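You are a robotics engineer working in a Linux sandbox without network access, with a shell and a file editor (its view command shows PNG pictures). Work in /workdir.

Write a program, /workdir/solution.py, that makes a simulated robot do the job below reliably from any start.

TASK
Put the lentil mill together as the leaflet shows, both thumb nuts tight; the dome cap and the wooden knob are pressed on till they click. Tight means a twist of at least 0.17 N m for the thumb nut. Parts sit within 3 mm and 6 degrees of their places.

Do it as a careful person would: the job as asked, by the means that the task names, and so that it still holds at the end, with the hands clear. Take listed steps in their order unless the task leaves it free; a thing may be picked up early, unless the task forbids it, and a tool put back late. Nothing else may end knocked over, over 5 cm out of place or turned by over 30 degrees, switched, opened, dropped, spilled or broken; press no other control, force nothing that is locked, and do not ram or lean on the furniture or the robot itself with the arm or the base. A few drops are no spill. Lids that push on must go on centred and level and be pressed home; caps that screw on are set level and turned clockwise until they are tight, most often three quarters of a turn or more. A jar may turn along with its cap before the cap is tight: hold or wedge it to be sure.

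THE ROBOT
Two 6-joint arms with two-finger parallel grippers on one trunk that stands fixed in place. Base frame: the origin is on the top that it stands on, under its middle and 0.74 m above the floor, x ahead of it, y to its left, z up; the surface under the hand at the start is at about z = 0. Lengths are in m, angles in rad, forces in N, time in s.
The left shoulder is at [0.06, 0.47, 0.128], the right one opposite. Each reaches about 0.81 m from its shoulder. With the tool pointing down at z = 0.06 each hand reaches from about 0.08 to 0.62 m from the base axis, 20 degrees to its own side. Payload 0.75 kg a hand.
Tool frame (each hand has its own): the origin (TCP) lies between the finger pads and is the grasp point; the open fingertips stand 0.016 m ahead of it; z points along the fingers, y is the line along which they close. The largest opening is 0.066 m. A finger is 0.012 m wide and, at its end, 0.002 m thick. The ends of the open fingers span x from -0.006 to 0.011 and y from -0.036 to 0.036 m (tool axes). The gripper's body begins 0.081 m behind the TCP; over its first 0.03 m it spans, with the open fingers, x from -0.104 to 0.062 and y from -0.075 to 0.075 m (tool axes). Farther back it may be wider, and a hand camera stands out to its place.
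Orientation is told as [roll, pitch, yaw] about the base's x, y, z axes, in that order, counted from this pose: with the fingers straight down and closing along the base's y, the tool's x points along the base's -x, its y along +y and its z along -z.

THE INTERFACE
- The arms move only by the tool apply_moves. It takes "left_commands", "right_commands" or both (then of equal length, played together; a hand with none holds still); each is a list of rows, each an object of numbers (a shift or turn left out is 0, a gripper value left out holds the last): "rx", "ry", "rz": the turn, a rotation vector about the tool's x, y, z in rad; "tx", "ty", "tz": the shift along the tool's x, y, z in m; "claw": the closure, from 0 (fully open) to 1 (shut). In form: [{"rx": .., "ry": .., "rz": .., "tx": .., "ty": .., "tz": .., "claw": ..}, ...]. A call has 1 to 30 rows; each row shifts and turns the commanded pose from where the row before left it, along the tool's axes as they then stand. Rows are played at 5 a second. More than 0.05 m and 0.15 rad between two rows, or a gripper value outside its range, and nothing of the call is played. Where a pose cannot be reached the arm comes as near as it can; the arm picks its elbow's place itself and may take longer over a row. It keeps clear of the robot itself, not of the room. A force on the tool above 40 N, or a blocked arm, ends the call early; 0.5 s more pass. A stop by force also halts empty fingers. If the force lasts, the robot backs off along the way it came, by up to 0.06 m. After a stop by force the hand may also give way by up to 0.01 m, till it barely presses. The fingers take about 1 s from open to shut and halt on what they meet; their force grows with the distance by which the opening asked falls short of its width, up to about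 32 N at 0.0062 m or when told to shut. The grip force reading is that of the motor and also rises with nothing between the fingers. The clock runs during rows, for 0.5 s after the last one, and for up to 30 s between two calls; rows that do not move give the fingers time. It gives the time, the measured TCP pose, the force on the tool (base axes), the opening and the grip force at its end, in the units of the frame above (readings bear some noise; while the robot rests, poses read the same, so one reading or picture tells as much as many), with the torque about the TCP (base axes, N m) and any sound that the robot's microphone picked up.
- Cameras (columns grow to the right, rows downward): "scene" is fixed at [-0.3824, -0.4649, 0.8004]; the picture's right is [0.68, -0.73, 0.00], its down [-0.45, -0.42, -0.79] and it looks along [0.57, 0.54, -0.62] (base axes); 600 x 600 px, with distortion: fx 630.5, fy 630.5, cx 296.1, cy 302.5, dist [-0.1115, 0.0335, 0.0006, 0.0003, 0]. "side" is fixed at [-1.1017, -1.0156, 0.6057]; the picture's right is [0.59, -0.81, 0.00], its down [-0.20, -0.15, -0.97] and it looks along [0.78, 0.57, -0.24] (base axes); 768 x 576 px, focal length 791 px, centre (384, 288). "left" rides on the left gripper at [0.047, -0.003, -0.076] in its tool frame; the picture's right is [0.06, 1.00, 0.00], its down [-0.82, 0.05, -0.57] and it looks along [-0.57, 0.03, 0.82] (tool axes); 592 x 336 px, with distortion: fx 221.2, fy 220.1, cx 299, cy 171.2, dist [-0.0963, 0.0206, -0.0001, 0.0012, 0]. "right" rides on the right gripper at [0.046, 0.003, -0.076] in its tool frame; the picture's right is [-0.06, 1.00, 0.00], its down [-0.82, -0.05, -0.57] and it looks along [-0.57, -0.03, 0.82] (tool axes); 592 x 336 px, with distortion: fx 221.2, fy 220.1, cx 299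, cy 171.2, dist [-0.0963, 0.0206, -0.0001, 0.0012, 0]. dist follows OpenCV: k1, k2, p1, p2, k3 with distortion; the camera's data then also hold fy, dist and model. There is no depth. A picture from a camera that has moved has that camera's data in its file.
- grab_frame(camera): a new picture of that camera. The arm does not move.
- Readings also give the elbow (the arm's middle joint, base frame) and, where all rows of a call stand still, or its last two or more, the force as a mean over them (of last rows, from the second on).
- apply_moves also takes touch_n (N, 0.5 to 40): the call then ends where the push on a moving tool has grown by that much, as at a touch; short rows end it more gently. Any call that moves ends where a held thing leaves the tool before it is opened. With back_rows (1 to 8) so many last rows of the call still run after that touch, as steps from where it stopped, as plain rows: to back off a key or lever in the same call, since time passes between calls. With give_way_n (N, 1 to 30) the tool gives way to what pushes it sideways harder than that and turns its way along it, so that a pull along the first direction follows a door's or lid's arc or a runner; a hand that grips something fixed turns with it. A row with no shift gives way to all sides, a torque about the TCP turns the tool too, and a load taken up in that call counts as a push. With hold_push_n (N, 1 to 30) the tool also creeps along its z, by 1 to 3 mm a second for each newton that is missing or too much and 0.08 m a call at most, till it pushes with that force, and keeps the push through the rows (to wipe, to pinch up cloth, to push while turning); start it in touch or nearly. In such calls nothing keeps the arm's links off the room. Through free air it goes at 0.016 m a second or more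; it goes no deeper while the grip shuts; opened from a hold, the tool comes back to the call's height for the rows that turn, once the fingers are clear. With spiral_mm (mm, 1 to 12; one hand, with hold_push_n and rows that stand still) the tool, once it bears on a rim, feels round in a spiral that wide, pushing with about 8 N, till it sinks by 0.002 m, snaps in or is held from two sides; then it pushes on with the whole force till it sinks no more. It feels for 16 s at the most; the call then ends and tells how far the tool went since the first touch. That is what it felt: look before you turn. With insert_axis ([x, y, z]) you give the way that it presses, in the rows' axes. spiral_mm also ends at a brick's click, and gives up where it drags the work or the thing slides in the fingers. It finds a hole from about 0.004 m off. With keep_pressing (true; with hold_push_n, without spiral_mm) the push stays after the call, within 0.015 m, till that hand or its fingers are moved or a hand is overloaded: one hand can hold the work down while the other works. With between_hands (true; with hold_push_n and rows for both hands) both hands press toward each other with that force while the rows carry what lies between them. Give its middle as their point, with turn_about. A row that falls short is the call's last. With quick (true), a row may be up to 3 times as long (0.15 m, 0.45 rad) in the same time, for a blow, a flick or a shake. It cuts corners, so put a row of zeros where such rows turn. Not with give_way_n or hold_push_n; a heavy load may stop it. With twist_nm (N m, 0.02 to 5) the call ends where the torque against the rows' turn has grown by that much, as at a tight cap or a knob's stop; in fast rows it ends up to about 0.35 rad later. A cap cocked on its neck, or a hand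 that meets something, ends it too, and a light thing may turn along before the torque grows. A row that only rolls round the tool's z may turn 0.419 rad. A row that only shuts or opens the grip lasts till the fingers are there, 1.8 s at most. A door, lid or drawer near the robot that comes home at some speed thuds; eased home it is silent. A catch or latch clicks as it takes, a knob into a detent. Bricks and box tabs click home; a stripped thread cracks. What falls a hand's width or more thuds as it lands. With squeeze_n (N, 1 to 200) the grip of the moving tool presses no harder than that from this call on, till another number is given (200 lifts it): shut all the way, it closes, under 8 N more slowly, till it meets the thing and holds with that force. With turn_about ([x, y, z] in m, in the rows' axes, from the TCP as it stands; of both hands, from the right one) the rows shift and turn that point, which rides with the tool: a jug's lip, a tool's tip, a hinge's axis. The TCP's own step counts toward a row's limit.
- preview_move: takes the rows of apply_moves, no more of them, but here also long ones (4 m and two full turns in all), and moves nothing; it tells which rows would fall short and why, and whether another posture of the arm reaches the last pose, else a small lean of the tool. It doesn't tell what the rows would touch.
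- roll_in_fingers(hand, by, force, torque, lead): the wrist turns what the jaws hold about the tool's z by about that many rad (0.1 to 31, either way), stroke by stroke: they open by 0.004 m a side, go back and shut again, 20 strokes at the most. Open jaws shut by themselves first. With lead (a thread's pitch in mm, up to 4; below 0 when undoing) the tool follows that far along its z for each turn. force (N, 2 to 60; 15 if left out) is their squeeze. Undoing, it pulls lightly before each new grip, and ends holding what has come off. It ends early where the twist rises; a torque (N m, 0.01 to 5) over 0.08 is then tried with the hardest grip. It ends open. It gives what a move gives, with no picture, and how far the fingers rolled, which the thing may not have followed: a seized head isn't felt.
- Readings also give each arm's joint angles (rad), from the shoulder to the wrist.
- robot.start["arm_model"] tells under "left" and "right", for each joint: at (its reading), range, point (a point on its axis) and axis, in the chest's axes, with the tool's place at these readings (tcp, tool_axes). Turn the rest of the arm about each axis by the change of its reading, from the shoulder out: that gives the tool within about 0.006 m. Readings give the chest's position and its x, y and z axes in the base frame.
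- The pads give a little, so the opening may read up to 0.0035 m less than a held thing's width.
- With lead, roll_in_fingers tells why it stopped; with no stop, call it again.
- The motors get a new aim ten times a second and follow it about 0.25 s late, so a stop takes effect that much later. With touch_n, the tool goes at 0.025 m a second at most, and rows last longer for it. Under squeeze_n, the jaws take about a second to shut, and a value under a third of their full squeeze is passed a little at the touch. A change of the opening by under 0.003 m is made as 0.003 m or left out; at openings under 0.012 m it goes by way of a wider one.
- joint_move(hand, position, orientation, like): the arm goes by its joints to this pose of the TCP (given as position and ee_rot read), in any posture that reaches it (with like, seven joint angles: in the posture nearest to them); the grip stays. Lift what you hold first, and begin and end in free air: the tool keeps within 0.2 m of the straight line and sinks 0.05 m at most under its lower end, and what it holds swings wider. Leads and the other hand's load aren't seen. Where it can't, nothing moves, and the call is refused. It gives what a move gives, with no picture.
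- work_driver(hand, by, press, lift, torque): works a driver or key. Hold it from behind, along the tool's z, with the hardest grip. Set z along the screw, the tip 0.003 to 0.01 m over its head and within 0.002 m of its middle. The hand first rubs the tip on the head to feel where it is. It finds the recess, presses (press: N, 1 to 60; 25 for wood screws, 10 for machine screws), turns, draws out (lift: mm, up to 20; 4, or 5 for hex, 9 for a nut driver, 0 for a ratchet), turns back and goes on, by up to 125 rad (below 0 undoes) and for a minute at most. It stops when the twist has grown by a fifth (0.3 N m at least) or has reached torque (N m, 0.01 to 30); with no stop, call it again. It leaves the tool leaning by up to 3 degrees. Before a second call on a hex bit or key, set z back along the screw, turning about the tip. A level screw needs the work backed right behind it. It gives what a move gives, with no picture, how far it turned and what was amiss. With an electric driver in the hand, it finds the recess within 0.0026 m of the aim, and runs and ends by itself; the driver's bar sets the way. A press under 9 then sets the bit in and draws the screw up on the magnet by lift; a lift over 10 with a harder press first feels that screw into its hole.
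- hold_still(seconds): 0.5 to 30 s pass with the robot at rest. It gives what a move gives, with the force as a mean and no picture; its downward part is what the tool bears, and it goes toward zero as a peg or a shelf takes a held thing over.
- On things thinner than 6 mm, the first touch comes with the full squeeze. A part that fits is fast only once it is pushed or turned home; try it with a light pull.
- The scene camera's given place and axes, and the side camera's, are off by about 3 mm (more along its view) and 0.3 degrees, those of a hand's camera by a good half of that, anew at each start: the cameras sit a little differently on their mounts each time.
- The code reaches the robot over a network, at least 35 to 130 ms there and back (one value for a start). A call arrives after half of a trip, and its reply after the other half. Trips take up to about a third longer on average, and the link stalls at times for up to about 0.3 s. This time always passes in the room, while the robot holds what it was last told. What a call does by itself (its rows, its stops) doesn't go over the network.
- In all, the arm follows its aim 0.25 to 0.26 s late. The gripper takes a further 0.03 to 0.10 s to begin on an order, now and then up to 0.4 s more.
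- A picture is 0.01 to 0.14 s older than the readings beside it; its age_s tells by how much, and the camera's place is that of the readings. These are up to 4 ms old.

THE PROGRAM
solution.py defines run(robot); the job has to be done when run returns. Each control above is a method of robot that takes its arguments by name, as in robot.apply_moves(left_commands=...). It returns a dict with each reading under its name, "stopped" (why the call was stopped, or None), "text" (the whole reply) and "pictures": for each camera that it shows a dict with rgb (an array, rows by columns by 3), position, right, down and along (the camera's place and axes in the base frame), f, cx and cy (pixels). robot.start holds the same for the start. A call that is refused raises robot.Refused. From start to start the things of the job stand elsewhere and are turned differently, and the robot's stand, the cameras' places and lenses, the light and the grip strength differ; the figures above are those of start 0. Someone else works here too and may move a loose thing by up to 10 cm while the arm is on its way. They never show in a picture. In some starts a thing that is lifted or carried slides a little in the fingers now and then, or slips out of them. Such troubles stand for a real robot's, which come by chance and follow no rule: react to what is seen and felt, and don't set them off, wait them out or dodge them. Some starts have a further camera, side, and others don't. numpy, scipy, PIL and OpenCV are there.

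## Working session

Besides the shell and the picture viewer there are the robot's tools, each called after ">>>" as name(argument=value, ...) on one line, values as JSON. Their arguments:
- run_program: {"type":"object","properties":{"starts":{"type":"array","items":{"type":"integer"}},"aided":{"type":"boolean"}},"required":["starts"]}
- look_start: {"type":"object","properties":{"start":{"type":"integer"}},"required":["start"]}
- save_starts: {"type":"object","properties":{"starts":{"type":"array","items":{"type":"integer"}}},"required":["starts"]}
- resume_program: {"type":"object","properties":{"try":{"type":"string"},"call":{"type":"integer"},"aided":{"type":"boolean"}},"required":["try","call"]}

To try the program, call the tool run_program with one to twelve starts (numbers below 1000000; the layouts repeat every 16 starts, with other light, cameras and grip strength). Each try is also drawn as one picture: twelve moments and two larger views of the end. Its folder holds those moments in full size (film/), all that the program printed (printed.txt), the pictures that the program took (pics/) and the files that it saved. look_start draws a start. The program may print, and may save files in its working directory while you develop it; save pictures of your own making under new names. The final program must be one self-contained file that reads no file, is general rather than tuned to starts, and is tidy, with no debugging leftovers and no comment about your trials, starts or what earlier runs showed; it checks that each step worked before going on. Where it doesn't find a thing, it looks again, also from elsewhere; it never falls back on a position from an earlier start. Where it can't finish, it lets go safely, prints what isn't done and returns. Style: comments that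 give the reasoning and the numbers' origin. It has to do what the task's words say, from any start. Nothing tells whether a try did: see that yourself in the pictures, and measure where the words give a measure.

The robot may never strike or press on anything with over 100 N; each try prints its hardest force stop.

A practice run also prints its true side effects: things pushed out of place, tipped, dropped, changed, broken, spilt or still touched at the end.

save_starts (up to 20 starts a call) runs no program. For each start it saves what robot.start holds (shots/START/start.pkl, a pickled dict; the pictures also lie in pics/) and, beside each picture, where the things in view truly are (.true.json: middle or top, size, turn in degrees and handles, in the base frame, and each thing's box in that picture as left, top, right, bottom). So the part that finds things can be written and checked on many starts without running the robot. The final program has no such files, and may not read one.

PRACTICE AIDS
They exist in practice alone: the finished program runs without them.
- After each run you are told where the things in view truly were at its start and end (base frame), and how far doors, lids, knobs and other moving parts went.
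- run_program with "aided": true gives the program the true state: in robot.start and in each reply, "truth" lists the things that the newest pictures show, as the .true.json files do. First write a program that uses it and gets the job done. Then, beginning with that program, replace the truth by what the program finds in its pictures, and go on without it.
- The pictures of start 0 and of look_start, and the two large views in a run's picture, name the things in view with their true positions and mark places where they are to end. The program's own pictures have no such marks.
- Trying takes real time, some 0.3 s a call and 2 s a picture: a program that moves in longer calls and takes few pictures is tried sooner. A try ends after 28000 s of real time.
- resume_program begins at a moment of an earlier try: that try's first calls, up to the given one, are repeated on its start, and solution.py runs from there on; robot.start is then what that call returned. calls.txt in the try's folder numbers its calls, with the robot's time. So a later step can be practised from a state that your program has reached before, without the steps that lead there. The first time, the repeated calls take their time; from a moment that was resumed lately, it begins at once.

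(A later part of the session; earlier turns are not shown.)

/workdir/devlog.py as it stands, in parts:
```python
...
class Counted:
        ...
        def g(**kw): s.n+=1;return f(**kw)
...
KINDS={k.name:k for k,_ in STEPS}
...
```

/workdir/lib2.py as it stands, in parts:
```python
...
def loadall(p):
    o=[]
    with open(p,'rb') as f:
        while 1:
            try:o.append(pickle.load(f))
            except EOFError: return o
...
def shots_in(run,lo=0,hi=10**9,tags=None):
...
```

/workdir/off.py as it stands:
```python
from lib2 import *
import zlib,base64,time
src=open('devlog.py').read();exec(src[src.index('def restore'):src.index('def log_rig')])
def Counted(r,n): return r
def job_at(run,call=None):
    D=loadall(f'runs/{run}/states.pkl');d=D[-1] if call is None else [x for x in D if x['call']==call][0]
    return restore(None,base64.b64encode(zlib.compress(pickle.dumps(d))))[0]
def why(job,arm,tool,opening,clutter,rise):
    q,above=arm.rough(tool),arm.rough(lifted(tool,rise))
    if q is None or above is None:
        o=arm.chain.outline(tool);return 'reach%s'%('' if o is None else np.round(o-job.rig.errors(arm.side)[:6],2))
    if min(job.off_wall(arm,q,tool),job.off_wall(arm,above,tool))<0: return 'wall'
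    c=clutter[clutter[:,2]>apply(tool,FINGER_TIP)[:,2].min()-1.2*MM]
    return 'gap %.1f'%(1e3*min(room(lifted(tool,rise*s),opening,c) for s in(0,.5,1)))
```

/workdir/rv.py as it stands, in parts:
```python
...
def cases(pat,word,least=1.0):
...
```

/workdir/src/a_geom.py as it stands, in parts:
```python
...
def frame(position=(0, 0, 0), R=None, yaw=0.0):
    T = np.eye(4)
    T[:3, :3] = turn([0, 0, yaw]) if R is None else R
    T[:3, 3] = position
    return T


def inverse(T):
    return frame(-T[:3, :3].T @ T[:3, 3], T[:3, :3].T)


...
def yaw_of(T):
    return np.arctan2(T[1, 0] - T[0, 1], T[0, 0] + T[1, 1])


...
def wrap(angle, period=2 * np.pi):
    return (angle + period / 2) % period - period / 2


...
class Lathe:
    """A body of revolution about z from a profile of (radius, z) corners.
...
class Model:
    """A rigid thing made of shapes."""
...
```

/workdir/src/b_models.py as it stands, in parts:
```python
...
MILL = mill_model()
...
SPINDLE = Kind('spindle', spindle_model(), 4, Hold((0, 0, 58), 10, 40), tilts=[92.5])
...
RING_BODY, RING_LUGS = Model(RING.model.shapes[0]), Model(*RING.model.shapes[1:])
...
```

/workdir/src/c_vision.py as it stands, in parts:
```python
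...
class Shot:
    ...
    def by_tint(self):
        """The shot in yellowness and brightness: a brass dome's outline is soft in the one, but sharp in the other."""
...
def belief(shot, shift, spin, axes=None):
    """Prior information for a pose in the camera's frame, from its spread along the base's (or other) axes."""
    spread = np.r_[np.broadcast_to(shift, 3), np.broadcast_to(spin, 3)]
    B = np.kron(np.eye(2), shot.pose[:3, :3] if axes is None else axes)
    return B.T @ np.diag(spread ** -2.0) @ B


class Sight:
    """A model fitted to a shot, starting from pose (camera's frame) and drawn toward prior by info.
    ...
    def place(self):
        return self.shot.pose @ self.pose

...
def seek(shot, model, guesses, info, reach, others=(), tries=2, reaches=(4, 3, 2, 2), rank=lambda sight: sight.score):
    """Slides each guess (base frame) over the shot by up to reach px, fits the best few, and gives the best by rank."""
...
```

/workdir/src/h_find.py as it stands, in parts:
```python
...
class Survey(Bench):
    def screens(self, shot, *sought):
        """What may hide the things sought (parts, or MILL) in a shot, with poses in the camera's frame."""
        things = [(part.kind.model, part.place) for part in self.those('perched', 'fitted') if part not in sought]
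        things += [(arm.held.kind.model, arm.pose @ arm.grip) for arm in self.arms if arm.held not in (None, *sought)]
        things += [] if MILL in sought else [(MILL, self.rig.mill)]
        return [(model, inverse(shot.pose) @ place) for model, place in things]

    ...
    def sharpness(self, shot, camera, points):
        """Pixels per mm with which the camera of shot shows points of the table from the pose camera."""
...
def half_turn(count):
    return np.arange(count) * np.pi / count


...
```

View /workdir/tmp/a.png

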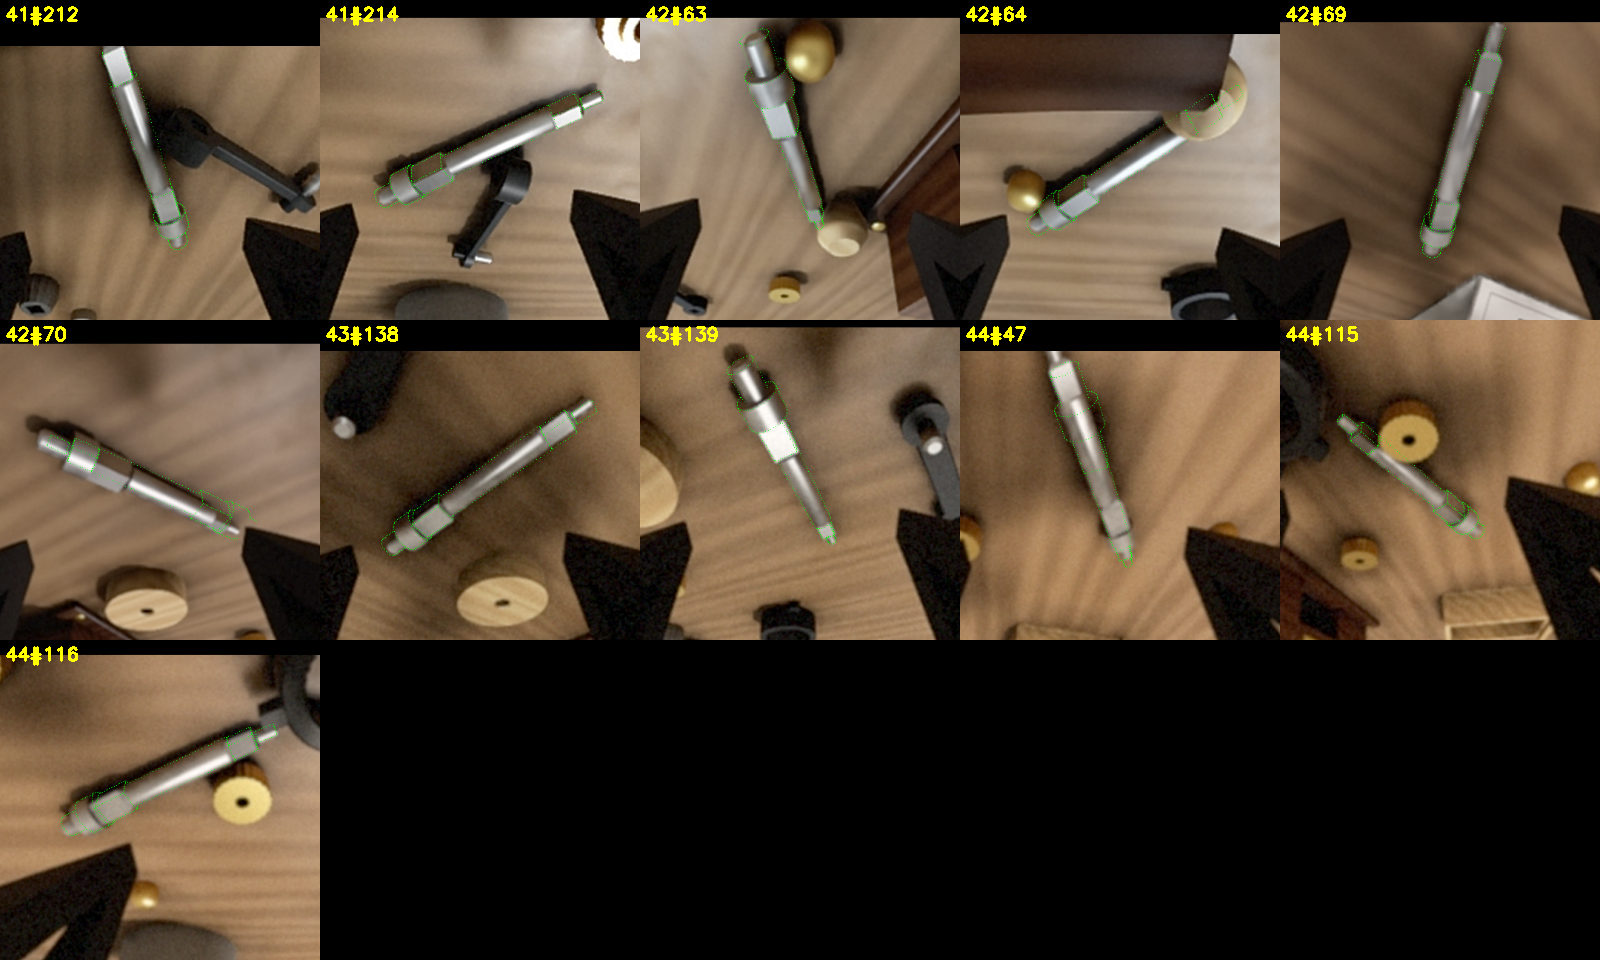

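```bash
cd /workdir && export PYTHONPATH=/workdir:$PYTHONPATH OPENBLAS_NUM_THREADS=1; sed -n '/^class Shot/,/^class Sight/p' src/c_vision.py; sed -n '/^class Lathe/,/^class Plate/p' src/a_geom.py; sed -n '/^class Model/,$p' src/a_geom.py
```

```text
class Shot:
    """One picture. pose is the camera's believed pose in the base frame."""

    def __init__(self, picture):
        self.rgb = picture['rgb']
        self.image = cv2.GaussianBlur(self.rgb.astype(np.float32), (0, 0), 0.6)
        self.focal = np.array([picture['f'], picture.get('fy', picture['f'])], float)
        self.centre = np.array([picture['cx'], picture['cy']], float)
        self.dist = np.array(picture.get('dist', np.zeros(5)), float)
        u, _, v = np.linalg.svd(np.array([picture['right'], picture['down'], picture['along']], float).T)
        self.pose = frame(picture['position'], u @ v)
        self.free = np.ones(self.rgb.shape[:2], bool)
        self.field = self.tinted = None

    def project(self, points):
        """Pixels of points given in the camera's frame."""
        depth = np.maximum(points[..., 2], 0.01)
        x, y = points[..., 0] / depth, points[..., 1] / depth
        k1, k2, p1, p2 = self.dist[:4]
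        r2 = x * x + y * y
        k = 1 + np.minimum(r2, 4) * (k1 + k2 * np.minimum(r2, 4))
        return np.stack([x * k + 2 * p1 * x * y + p2 * (r2 + 2 * x * x),
                         y * k + 2 * p2 * x * y + p1 * (r2 + 2 * y * y)], -1) * self.focal + self.centre

    def shows(self, pixels, margin=3):
        height, width = self.free.shape
        u, v = pixels[..., 0], pixels[..., 1]
        inside = (u > margin) & (u < width - 1 - margin) & (v > margin) & (v < height - 1 - margin)
        return inside & self.free[np.clip(v + 0.5, 0, height - 1).astype(int),
                                  np.clip(u + 0.5, 0, width - 1).astype(int)]

    def mask_fingers(self, tool, opening):
        """Marks what the fingers cover; tool is the tool's pose in the camera's frame."""
        covered = np.zeros(self.free.shape, np.uint8)
        s = np.linspace(0, 1, 5)[:, None, None]
        for side in (-1, 1):
            for hull in FINGER_HULLS:
                corners = np.array(hull) * [MM, side * MM, MM] + [0, side * opening / 2, 0]
                i, j = np.triu_indices(len(corners), 1)
                pixels = self.project(apply(tool, (corners[i] * s + corners[j] * (1 - s)).reshape(-1, 3)))
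                cv2.fillConvexPoly(covered, cv2.convexHull(np.round(pixels).astype(np.int32)), 1)
        self.free = cv2.dilate(covered, np.ones((5, 5), np.uint8)) == 0

    def by_tint(self):
        """The shot in yellowness and brightness: a brass dome's outline is soft in the one, but sharp in the other."""
        if self.tinted is None:
            soft = cv2.GaussianBlur(self.image, (0, 0), 0.7)
            yellow = (soft[..., :2].mean(2) - soft[..., 2]) / (soft.mean(2) + 20)
            self.tinted = copy(self)
            self.tinted.image = np.dstack([250 * (yellow - np.median(yellow)), 0.7 * self.image.mean(2)])
            self.tinted.field = None
        return self.tinted

    def directions(self):
        if self.field is None:
            self.field = edge_directions(self.image, self.free)
        return self.field

    def sample(self, pixels):
        pixels = pixels.astype(np.float32)
        return cv2.remap(self.image, pixels[..., 0], pixels[..., 1], cv2.INTER_LINEAR,
                         borderMode=cv2.BORDER_REPLICATE)


class Outline:
    """The edge points of a model that a shot should show, with the model at pose in the camera's frame."""

    def __init__(self, shot, model, pose, others=()):
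        self.shot = shot
        eye = inverse(pose)[:3, 3]
        points, tangents = model.edges(eye)
        seen = apply(pose, points)
        pixels = shot.project(seen)
        along = shot.project(seen + tangents @ pose[:3, :3].T * 0.1 * MM) - pixels
        full = 0.1 * MM * shot.focal[0] / np.maximum(seen[:, 2], 0.01)
        keep = (seen[:, 2] > 0.02) & (np.linalg.norm(along, axis=1) > 0.2 * full)
        shown = shot.shows(pixels)
        self.share = shown[keep].sum() / max(1, keep.sum())   # of the model, in the picture and clear of the fingers
        keep &= shown
        keep[keep] = ~model.hides(points[keep], eye)
        for other, place in others:
            back = inverse(place)
            keep[keep] = ~other.hides(apply(back, seen[keep]), back[:3, 3])
        self.points, self.pixels = points[keep], pixels[keep]
        self.along = unit(along[keep])
        self.normals = self.along[:, ::-1] * [1, -1]

    def measure(self, reach):
        """Steps in brightness or colour across each edge point, within reach px: offsets and strengths."""
        s = np.arange(-reach - 1.0, reach + 1.01, 0.5)
        line = self.pixels[:, None] + s[:, None] * self.normals[:, None]
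        profile = sum(self.shot.sample(line + k * self.along[:, None]) for k in (-1.2, 0, 1.2)) / 3
        step = np.linalg.norm(profile[:, 2:] - profile[:, :-2], axis=2)
        a, b, c = step[:, :-2], step[:, 1:-1], step[:, 2:]
        peak = (b > a) & (b >= c) & self.shot.shows(line[:, 2:-2], 1)
        offsets = s[2:-2] + 0.25 * (a - c) / np.minimum(a - 2 * b + c, -1e-6) * peak
        # Grain and wood figure both grow with brightness, so a step counts relative to it.
        strength = b / (2.5 + 0.045 * np.linalg.norm(profile[:, 2:-2], axis=2)) * peak
        return offsets, strength

    def match(self, reach):
        """For each point the likeliest edge: its offset in px and a weight from 0 to 1."""
        offsets, strength = self.measure(reach)
        trust = strength ** 2 / (strength ** 2 + 1.0)
        best = (trust * np.exp(-1.0 * (offsets / reach) ** 2)).argmax(1)
        rows = np.arange(len(best))
        return offsets[rows, best], trust[rows, best]

    def slide(self, reach):
        """How well the points lie on like-directed edges, for every shift of up to reach px."""
        field = cv2.copyMakeBorder(self.shot.directions(), reach, reach, reach, reach, cv2.BORDER_CONSTANT)
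        stencil, (u, v) = stencil_of(self.pixels, self.normals)
        patch = field[v:v + stencil.shape[0] + 2 * reach, u:u + stencil.shape[1] + 2 * reach]
        return cv2.matchTemplate(patch, stencil, cv2.TM_CCORR)


def pose_rows(outline, pose):
    """How far each edge point moves across its edge (px) with nudge(pose, step)."""
    arms = outline.points @ pose[:3, :3].T
    seen = arms + pose[:3, 3]
    base = outline.shot.project(seen)
    shift = np.stack([((outline.shot.project(seen + 1e-5 * e) - base) * outline.normals).sum(1)
                      for e in np.eye(3)], 1) / 1e-5
    return np.hstack([shift, np.cross(arms, shift)])


def belief(shot, shift, spin, axes=None):
    """Prior information for a pose in the camera's frame, from its spread along the base's (or other) axes."""
    spread = np.r_[np.broadcast_to(shift, 3), np.broadcast_to(spin, 3)]
    B = np.kron(np.eye(2), shot.pose[:3, :3] if axes is None else axes)
    return B.T @ np.diag(spread ** -2.0) @ B


class Sight:
class Lathe:
    """A body of revolution about z from a profile of (radius, z) corners.

    rims lists the corners that always show as circles (all, if None); the others
    show only as outlines. slot cuts away |y| < slot. place moves the whole body.
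    """

    def __init__(self, profile, rims=None, pitch=1.5, slot=0.0, place=None):
        profile = np.array(profile, float)
        self.slot, self.place = slot * MM, np.eye(4) if place is None else place
        points, tangents, faces = [np.zeros((0, 3))], [np.zeros((0, 3))], [np.zeros((0, 2, 3))]
        for i, (r, z) in enumerate(profile):
            sharp = rims is None or i in rims
            if r > 0 and (sharp or 0 < i < len(profile) - 1):
                n = max(12, 4 * int(np.pi * r / pitch / 2 + 0.37))
                a = (np.arange(n) + 0.5) * 2 * np.pi / n
                a = a[np.abs(r * np.sin(a)) >= slot]
                points.append(np.c_[r * np.cos(a), r * np.sin(a), z + 0 * a] * MM)
                tangents.append(np.c_[-np.sin(a), np.cos(a), 0 * a])
                # The normals of the two faces that meet there; opposed ones make it show from everywhere.
                slopes = [(1, 0), (-1, 0)] if sharp else np.diff(profile[i - 1:i + 2], axis=0)
                faces.append(np.stack([np.c_[dz * np.cos(a), dz * np.sin(a), -dr + 0 * a] for dr, dz in slopes], 1))
        self.points, self.tangents, self.faces = np.vstack(points), np.vstack(tangents), np.vstack(faces)
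        self.a, self.b = profile[:-1] * MM, profile[1:] * MM
        # Outline points ride on the walls that rise; each has its radius, height and slope.
        walls = [np.zeros((0, 3))]
        for a, b in zip(profile[:-1], profile[1:]):
            if b[1] - a[1] > 0.2:
                n = max(1, int(np.linalg.norm(b - a) / pitch + 0.37))
                s = (np.arange(n)[:, None] + 0.5) / n
                walls.append(np.c_[(a + s * (b - a)) * MM, np.full(n, (b[0] - a[0]) / (b[1] - a[1]))])
        self.walls = np.vstack(walls)

    def edges(self, eye):
        eye = apply(inverse(self.place), eye)
        r, z, slope = self.walls.T
        cosine = (r + slope * (eye[2] - z)) / (np.hypot(eye[0], eye[1]) + 1e-9)
        facing = np.einsum('nij,nj->ni', self.faces, eye - self.points)
        points, tangents = [self.points], [self.tangents * (facing.prod(1) <= 0)[:, None]]
        for side in (-1, 1):
            a = np.arctan2(eye[1], eye[0]) + side * np.arccos(np.clip(cosine, -1, 1))
            # A wall seen from within its cone has no outline: such points go onto the axis with no tangent.
            real = (np.abs(cosine) < 1)[:, None]
            points.append(np.c_[r * np.cos(a), r * np.sin(a), z] * np.where(real, 1, [0, 0, 1]))
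            tangents.append(unit(np.c_[slope * np.cos(a), slope * np.sin(a), 1 + 0 * a]) * real)
        return apply(self.place, np.vstack(points)), np.vstack(tangents) @ self.place[:3, :3].T

    def hides(self, points, eye):
        back = inverse(self.place)
        points = apply(back, points)
        ray = unit(apply(back, eye) - points)
        x, y, z = points.T[:, :, None]
        dx, dy, dz = ray.T[:, :, None]
        (r0, z0), (r1, z1) = self.a.T, self.b.T
        flat = np.abs(z1 - z0) < 1e-7
        slope = (r1 - r0) / np.where(flat, 1, z1 - z0)
        radius = r0 + slope * (z - z0)
        A = dx * dx + dy * dy - (slope * dz) ** 2 + 1e-12
        B = x * dx + y * dy - radius * slope * dz
        square = B * B - A * (x * x + y * y - radius * radius)
        root = np.sqrt(np.maximum(square, 0))
        hidden = np.zeros(len(points), bool)
        for s in ((-B - root) / A, (-B + root) / A):
            s = np.where(flat, (z0 - z) / (dz + 1e-12), s)
            rr, zz = np.hypot(x + s * dx, y + s * dy), z + s * dz
            on = np.where(flat, (rr - r0) * (rr - r1) < 0, (square > 0) & ((zz - z0) * (zz - z1) < 0))
            hidden |= (on & (s > 0.4 * MM) & (np.abs(y + s * dy) >= self.slot)).any(1)
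        return hidden


class Plate(Wire):
class Model:
    """A rigid thing made of shapes."""

    def __init__(self, *shapes):
        self.shapes = shapes

    def edges(self, eye):
        return tuple(np.vstack(x) for x in zip(*(s.edges(eye) for s in self.shapes)))

    def hides(self, points, eye):
        hidden = np.zeros(len(points), bool)
        for shape in self.shapes:
            hidden[~hidden] = shape.hides(points[~hidden], eye)
        return hidden

    def cloud(self):
        """Points some 4 mm apart on all edges and outlines, to keep the hands clear of."""
        points = np.vstack([self.edges(np.array(eye, float))[0] for eye in ((9, 0, 0), (0, 9, 0), (6, 6, 0), (6, -6, 0))])
        return points[np.unique(np.round(points / (4 * MM)), axis=0, return_index=True)[1]]


def square(half, z):
    return [(half, half, z), (-half, half, z), (-half, -half, z), (half, -half, z)]


def lattice(x, y, z, pitch=0.012):
    """Points that fill a box; each of x, y, z is a value or a (low, high) pair, in m."""
    spans = [np.linspace(np.min(s), np.max(s), 1 + int(np.ceil(np.ptp(s) / pitch))) for s in (x, y, z)]
    return np.stack(np.meshgrid(*spans), -1).reshape(-1, 3)
```

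```bash
cd /workdir && export PYTHONPATH=/workdir:$PYTHONPATH OPENBLAS_NUM_THREADS=1; cat > rw.py <<'E'
from rv import *
import rv
rv.ALL=False
ROUND=Model(Lathe([(0,-12),(5,-12),(5,0),(8,0),(8,10),(6,10),(6,25.9),(5,25.9),(5,76.3),(4.2,76.3),(4.2,86.7),(2.3,86.7),(2.3,96),(0,96)],rims=[1,3,4,6,8,10],pitch=1.5))
def fit(job,s,k,model,guesses,tint,reach=12,spread=0.006):
    return seek(s.by_tint() if tint else s,model,guesses,belief(s,(spread,spread,0.0015),(0.04,0.04,0.2)),reach,job.screens(s),4)
rng=np.random.default_rng(0)
for word in sys.argv[1:]:
  for run,job,s,t,c in cases('029*',word,0.7):
    k=KINDS[t['name']];rests=[r for r in k.rests if abs(np.degrees(np.arccos(r[2,2]))-t['tilt'])<30];out=[]
    for tint in(0,1):
      for model in([k.model,ROUND] if k is SPINDLE else [k.model]):
        G=[frame(c*(1,1,0),yaw=y)@r for y in 2*half_turn(48) for r in rests];g=fit(job,s,k,model,G,tint)
        if not g: continue
        # chance level: same search 6 cm off
        off=fit(job,s,k,model,[frame((0.04,-0.04,0))@x for x in G[::2]],tint)
        x='%.2f(%.2f)'%(g.score,off.score if off else 0)
        if k is SPINDLE and model is k.model: x+=' roll %.2f'%fit(job,s,k,model,[g.place@frame(yaw=y) for y in half_turn(8)/2],tint,4).score
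        out.append(x)
      out.append('|')
    print(word,run[-2:],s.number,t['tilt'],'%.1f'%job.sharpness(s,s.pose,c[None])[0],*out,flush=True)
E
python3 rw.py spindle > tmp/o1.txt & python3 rw.py ring crank cone > tmp/o2.txt; wait; cat tmp/o1.txt tmp/o2.txt
```

```text
spindle 41 211 93 0.9 0.46(0.26) roll 0.50 0.51(0.23) | 0.50(0.20) roll 0.55 0.60(0.22) |
spindle 41 212 93 1.3 0.48(0.26) roll 0.57 0.43(0.26) | 0.45(0.28) roll 0.54 0.37(0.24) |
spindle 42 56 93 1.0 0.47(0.18) roll 0.47 0.42(0.17) | 0.36(0.19) roll 0.41 0.33(0.18) |
spindle 42 57 93 1.0 0.36(0.28) roll 0.42 0.42(0.28) | 0.39(0.30) roll 0.44 0.37(0.23) |
spindle 42 68 93 1.0 0.46(0.15) roll 0.47 0.37(0.14) | 0.50(0.14) roll 0.51 0.57(0.15) |
spindle 42 69 93 1.4 0.41(0.09) roll 0.42 0.37(0.07) | 0.45(0.08) roll 0.45 0.46(0.08) |
spindle 43 137 93 0.8 0.47(0.31) roll 0.50 0.34(0.23) | 0.47(0.30) roll 0.46 0.40(0.22) |
spindle 43 138 93 1.3 0.34(0.18) roll 0.49 0.43(0.17) | 0.35(0.21) roll 0.41 0.39(0.17) |
spindle 44 45 93 0.8 0.31(0.37) roll 0.30 0.47(0.37) | 0.38(0.40) roll 0.38 0.46(0.32) |
spindle 44 47 93 1.3 0.32(0.28) roll 0.33 0.32(0.32) | 0.32(0.33) roll 0.37 0.32(0.39) |
spindle 44 78 93 0.8 0.42(0.29) roll 0.57 0.49(0.32) | 0.50(0.25) roll 0.54 0.45(0.31) |
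spindle 44 84 93 0.8 0.33(0.26) roll 0.41 0.37(0.25) | 0.38(0.25) roll 0.40 0.44(0.27) |
spindle 44 114 93 0.8 0.40(0.25) roll 0.50 0.38(0.28) | 0.42(0.25) roll 0.47 0.47(0.29) |
spindle 44 115 93 1.1 0.34(0.23) roll 0.42 0.31(0.22) | 0.37(0.26) roll 0.41 0.32(0.27) |
ring 42 83 180 1.0 0.66(0.09) | 0.59(0.07) |
ring 42 84 180 1.3 0.47(0.11) | 0.55(0.10) |
ring 42 90 180 0.9 0.58(0.14) | 0.59(0.13) |
ring 42 91 180 1.3 0.51(0.09) | 0.44(0.07) |
ring 44 78 180 0.7 0.61(0.30) | 0.59(0.27) |
ring 44 79 180 1.3 0.22(0.14) | 0.24(0.18) |
ring 44 124 180 0.9 0.47(0.12) | 0.47(0.11) |
ring 44 126 180 0.9 0.48(0.14) | 0.49(0.13) |
crank 41 87 114 0.7 0.30(0.22) | 0.34(0.23) |
crank 41 88 114 1.4 0.31(0.17) | 0.33(0.15) |
crank 41 94 90 0.9 0.35(0.18) | 0.46(0.17) |
crank 41 95 90 1.3 0.54(0.16) | 0.38(0.25) |
crank 41 99 90 0.8 0.42(0.17) | 0.48(0.14) |
crank 41 100 90 1.3 0.53(0.20) | 0.39(0.24) |
crank 41 132 90 0.8 0.41(0.17) | 0.34(0.15) |
crank 41 133 90 0.8 0.36(0.25) | 0.47(0.26) |
crank 41 211 90 0.8 0.53(0.18) | 0.49(0.17) |
crank 41 212 90 1.2 0.37(0.30) | 0.50(0.24) |
crank 41 219 90 0.8 0.53(0.22) | 0.44(0.22) |
crank 41 220 90 1.0 0.52(0.29) | 0.33(0.28) |
crank 42 121 90 0.9 0.45(0.17) | 0.42(0.14) |
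crank 42 122 90 0.9 0.48(0.20) | 0.41(0.19) |
crank 42 130 90 0.8 0.50(0.14) | 0.42(0.18) |
crank 42 131 90 0.9 0.43(0.18) | 0.45(0.16) |
crank 44 124 90 1.0 0.33(0.30) | 0.35(0.31) |
crank 44 125 90 0.9 0.42(0.33) | 0.47(0.23) |
cone 42 36 110 1.0 0.74(0.10) | 0.74(0.08) |
cone 42 37 110 1.0 0.60(0.08) | 0.51(0.06) |
cone 43 145 110 1.2 0.74(0.21) | 0.59(0.18) |
cone 43 147 110 0.9 0.62(0.09) | 0.72(0.08) |
cone 43 156 110 0.9 0.68(0.21) | 0.73(0.27) |
cone 43 157 110 1.2 0.58(0.24) | 0.53(0.29) |
```

```bash
cd /workdir && awk '/TEST cone/{f=1} /RESULT cone/{f=0} f' runs/029_start43/dev.txt | grep -vE "search|tour|CHECK|ROUND|found" | cut -c1-210 | head -42; echo; awk '/TEST spin/{f=1} /RESULT spin/{f=0} f' runs/029_start42/dev.txt | grep -vE "search|tour|CHECK|ROUND|found|arrive" | cut -c1-150 | head -20
```

```text
TEST cone burr [138.8  89.  101.5]
STEP cone burr missing 1 1026.9
  shift cone burr left [0. 0. 8.] 0.028 0.046 0.26 [200.  -38.4]
   #151 loose 0.64 120 [136.9  90.6  18.8] -53  T[141, 82, 13] 32 110
   arrive [ 0.4 -0.4  0.2] [-1.5 -3.4  1.7]
   opening 27.8 28.3 29.1
   #152 held 0.51 45 [136.7  89.6  17. ] -55 [-1.5 -0.5  1.1 -0.   1.3 21. ] T[141, 82, 13] 32 110
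   SLID 0.549
   #153 held 0.72 87 [197.1 -39.1  22.5] -90 [  0.5  -0.3  -0.    1.1  45.8 -14.3] T[196, -44, 31] 10 23
TROUBLE a pose is out of reach ['advance:2725', 'fetch:2630', 'shift:2586', 'set_down:2123', 'glide:1100', 'line:1093', 'need:1028']
   #154 held 0.72 88 [197.5 -38.7  22.3] -90 [-0.  -0.1  0.1  0.1 -0.7 -8.5] T[196, -43, 31] 10 23
   #155 held 0.59 88 [136.6 265.1  42.2] -59 [-0.4  0.   0.3  0.1 -1.6 -7.5] T[140, 256, 39] 25 106
   set down [-0.3 -0.4 -0.7 -3.7 -2.3 -0.5]
  shift cone burr left [0. 0. 8.] 0.028 0.046 0.301 [200.  -38.1]
   #161 loose 0.57 120 [136.3 267.8  16.9] -62  T[140, 259, 13] 24 110
  shift cone burr left [0. 0. 8.] 0.028 0.046 0.632 [160.8 -38.6]
   #162 loose 0.56 122 [136.7 267.8  16.9] -62  T[140, 259, 13] 24 110
   arrive [ 0.9 -1.2  1.5] [-7.8 -4.4 -0.5]
   opening 27.8 28.3 29.1
   #163 held 0.56 85 [136.3 267.6  16.4] -62 [ 0.4 -0.5  0.5 -0.   1.2  2. ] T[139, 259, 13] 25 110
   #164 held 0.78 84 [156.9 -37.6  31.2] -120 [ 0.1 -0.2 -0.1  0.1  7.4 -5.8] T[154, -40, 40] -20 20
   set down [ 1.6  0.6  0.6  4.6 -0.9  2.1]
  shift cone burr right [0. 0. 8.] 0.028 0.046 2.389 [240. -40.]
   #170 loose 0.68 148 [158.  -42.9   0.6] 161  T[157, -42, 10] -19 0
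   arrive [  2.1 -13.2 -21.7] [-62.5   8.9  -1.9]
   arrive [  2.2 -12.9 -21.5] [-60.4   9.2  -6.1]
   arrive [  1.5 -11.1 -21.8] [-56.   10.   -6.5]
   !! stops so far: 1, the hardest at 45 N | stopped in row 1 (right hand): the force on the tool passed its limit at 45 N (the readings are from after the stop); the commanded pose is now the measured one
TROUBLE stopped in row 1 (right hand): the force on the tool passed its limit at 45 N (the readings are from after the stop); the commanded pose is now the measured one ['advance:2725', 'fetch:2630', 'shift:258
  shift cone burr right [0. 0. 8.] 0.028 0.046 2.616 [240. -40.]
   #171 loose 0.69 158 [158.3 -43.3   0.2] 161  T[157, -42, 10] -19 0
   arrive [0.2 0.9 0.6] [ 2.3 -1.7  1.7]
   opening 28.3 28.3 28.5
   #172 held 0.66 131 [158.5 -43.7   0.5] 161 [ 0.2  0.  -0.6  0.9 -0.3  1.5] T[157, -42, 10] -19 0
   #173 held 0.63 131 [237.  -41.2  27.3] -178 [  0.3  -0.1   0.2   1.8   0.2 -28.9] T[236, -40, 36] 5 0
   set down [ 0.4  0.7 -2.1  2.8 -3.2  1.9]
  plan cone burr 2.008 [array([   0. , -117.4]), array([  0. , -30.4])]
   #179 loose 0.68 158 [239.9 -38.5   0.5] 4  T[238, -38, 10] 4 0
   #180 loose 0.71 158 [239.8 -38.1   0.7] 4  T[238, -38, 10] 4 0
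   arrive [0.3 0.3 0.1] [ 1.2 -0.   3.3]
   opening 27.8 28.3 28.3
   #181 held 0.63 120 [239.3 -38.2   0.2] 3 [ 0.8 -0.8  0.5 -0.6 -0.6  5.3] T[238, -38, 10] 4 0

TEST spindle [180.9  16.4  79.7]
STEP spindle missing 1 474.1
  shift spindle right [ 0.  0. 58.] 0.01 0.028 1.56 [ 496.8 -101.2]
   #65 loose 0.46 368 [202.5  38.5   7.9] -45  T[234, 4, 7] -143 93
   opening 8.9 10.0 29.9
   #66 held 0.33 303 [203.2  37.    7. ] -46 [-0.9 -0.6  0.7  0.7 -0.6  5.2] T[234, 3, 6] -144 93
   #67 held 0.44 295 [495.3 -97.9  40.6] -150 [-0.4  0.3 -0.6  1.3  4.4 -1.6] T[463, -121, 35] 114 93
   set down [ 1.1 -0.7 -0.8  1.1  1.8 -4.1]
  shift spindle right [ 0.  0. 58.] 0.01 0.028 0.548 [ 460. -120.]
   #71 loose 0.63 343 [ 496.  -100.7   10. ] -147  T[463, -124, 6] 114 93
   opening 8.6 10.0 30.2
   #72 held 0.57 210 [ 495.8 -101.5   10.4] -146 [ -0.5   0.5  -1.2  -0.6   0.3 -16.9] T[463, -125, 6] 115 93
   #73 held 0.59 212 [ 463.2 -120.1   42.5] 120 [-0.2  0.2  0.  -0.3 -3.7 -5.2] T[466, -126, 83] 28 1
   set down [-0.5 -0.5 -0.9 -2.2  5.3  3. ]
  plan spindle 2.881 [array([-45.8, -49.1]), array([-45.8, -74.6])]
   #77 loose 0.6 167 [ 462.5 -119.6   12.1] 118  T[466, -124, 54] 28 0
   #78 loose 0.63 167 [ 462.  -119.4   12.7] 29  T[466, -124, 54] 28 0
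   opening 8.6 10.0 30.6
   #79 held 0.69 286 [ 463.5 -118.1   12.6] 28 [-0.7  0.8  0.1 -1.8  0.9 13.5] T[468, -123, 54] 29 0
```

```bash
cd /workdir && export PYTHONPATH=/workdir:$PYTHONPATH OPENBLAS_NUM_THREADS=1; cat > tmp/t.py <<'E'
from off import *
for run in sorted(glob.glob('runs/02[789]*')):
    run=run[5:];SG=[x for x in loadall(f'runs/{run}/sights.pkl') if x[1]=='loose' and x[2]=='ring burr' and x[3] is not None]
    if not SG: continue
    job=job_at(run);S=shots_in(run,SG[0][0],SG[-1][0],('loose',));o=[]
    for n,_,_,pose,sc in SG:
        s=S[n];t=[x for x in s.truth if x['name']=='ring burr'][0]
        if t['tilt']>5: continue
        others=[(MILL,inverse(s.pose)@job.rig.mill),(RING_BODY,pose)];info=belief(s,0.0002,(0.002,0.002,0.03),pose[:3,:3].T);t0=time.time()
        ss=[Sight(s,RING_LUGS,pose@frame(yaw=y),info,others=others,reaches=(2,2)) for y in half_turn(48)];b=max(ss,key=lambda x:x.score);e=max(ss,key=Sight.evidence)
        err=lambda p:round(np.degrees(wrap(yaw_of(s.pose@p)-np.radians(t['yaw']+90),np.pi)))
        o.append(f'{err(pose)}({ss[0].score:.2f})>{err(b.pose)}({b.score:.2f},{b.count})/{err(e.pose)}')
    print(run[-2:],*o,round(time.time()-t0,1))
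E
python3 tmp/t.py
```

```text
56 1(0.83)>1(0.83,59)/1 1(0.81)>1(0.81,51)/1 0.2
57 0(0.82)>0(0.82,32)/0 0(0.88)>0(0.88,27)/0 0(0.65)>0(0.65,26)/0 0.2
58 0(0.77)>0(0.77,52)/0 0(0.34)>0(0.34,27)/0 0.2
59 0(0.45)>0(0.45,40)/0 -1(0.75)>-1(0.75,33)/-1 -1(0.74)>-1(0.74,32)/-1 0.2
60 0(0.81)>0(0.81,44)/0 0(0.74)>0(0.74,26)/0 0.2
61 0(0.56)>0(0.56,26)/0 -1(0.49)>-1(0.49,44)/-1 0(0.53)>0(0.53,28)/0 0.2
62 0(0.70)>0(0.70,32)/0 0(0.35)>0(0.35,27)/0 0.2
63 0(0.69)>0(0.69,54)/0 0.2
64 0(0.75)>0(0.75,32)/0 0.2
66 0(0.84)>0(0.84,45)/0 0(0.84)>0(0.84,50)/0 1(0.58)>1(0.58,43)/1 0.2
67 0(0.64)>0(0.64,50)/0 0(0.43)>0(0.43,32)/0 0.2
68 0(0.30)>0(0.30,40)/0 0(0.43)>0(0.43,44)/0 0.2
69 0(0.71)>0(0.71,49)/0 0(0.80)>0(0.80,51)/0 0.2
70 1(0.41)>1(0.41,27)/1 1(0.22)>10(0.24,32)/10 0.2
71 0(0.69)>0(0.69,32)/0 0(0.81)>0(0.81,32)/0 0(0.70)>0(0.70,40)/0 0(0.52)>0(0.52,37)/0 0.2
72 4(0.49)>1(0.89,58)/1 1(0.84)>1(0.84,51)/1 1(0.80)>1(0.80,48)/1 1(0.87)>1(0.87,57)/1 1(0.86)>1(0.86,52)/1 0.2
74 1(0.39)>1(0.39,44)/1 1(0.42)>1(0.42,44)/1 0.2
75 0(0.55)>0(0.55,40)/0 0(0.60)>0(0.60,44)/0 -1(0.74)>-1(0.74,26)/-1 0.2
76 0(0.72)>1(0.72,33)/1 0(0.74)>0(0.74,37)/0 0(0.77)>0(0.77,34)/0 0.2
77 -74(0.09)>-73(0.09,52)/-6 -1(0.38)>-1(0.38,43)/-1 0(0.82)>0(0.82,43)/0 0.2
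78 0(0.64)>0(0.64,26)/0 0.2
80 0(0.75)>0(0.75,26)/0 0.2
42 1(0.46)>1(0.46,45)/1 -15(0.24)>-15(0.24,27)/-15 -1(0.16)>3(0.21,32)/3 -15(0.20)>-15(0.20,27)/-15 1(0.17)>6(0.22,34)/6 -16(0.14)>6(0.19,35)/6 -16(0.14)>13(0.15,38)/-16 -9(0.09)>33(0.18,51)/2 0.2
44 8(0.00)>-31(0.20,24)/8 0(0.18)>76(0.23,64)/7 0.2
```

```bash
cd /workdir && ls && wc -l src/*.py && cat build.sh
```

```text
bias.py
big.py
build.sh
d1.py
d2.py
d3.py
d4.py
dev.py
dev.txt
devlog.py
dr.py
droop.py
dt.py
e0.py
e1.py
e2.py
e3.py
e4.py
e5.py
e6.py
e7.py
e8.py
e9.py
ed.py
embed.py
fake.py
fing1.py
fr1.py
fr2.py
k_fit.py
kin0.py
lib0.py
lib1.py
lib2.py
m_fit.py
m_fit2.py
m_try.py
mill_all.py
mill_xy.py
noise.py
nuts.py
off.py
old
p1.py
p2.py
p3.py
p4.py
p5.py
p6.py
p7.py
p8.py
p9.py
pics
pm.py
q1.py
q2.py
q3.py
q4.py
q5.py
q6.py
q7.py
q8.py
r1.py
rep.py
rs.py
runs
rv.py
rw.py
shots
show.sh
sim.py
sim2.py
sim3.py
solution.py
src
start0
t1.py
t10.py
t11.py
t12.py
t2.py
t3.py
t4.py
t5.py
t6.py
t7.py
t8.py
t9.py
tab.py
tail1.py
tail2.py
tail_drop.py
tmp
v1.py
v2.py
vw.py
   265 src/a_geom.py
   230 src/b_models.py
   285 src/c_vision.py
    83 src/d_kin.py
    84 src/e_rig.py
   246 src/f_arm.py
   241 src/g_plan.py
   446 src/h_find.py
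   255 src/i_hand.py
   434 src/j_job.py
   213 src/k_steps.py
  2782 total
#!/bin/sh
cat src/[a-y]_*.py devlog.py $1 > solution.py
```

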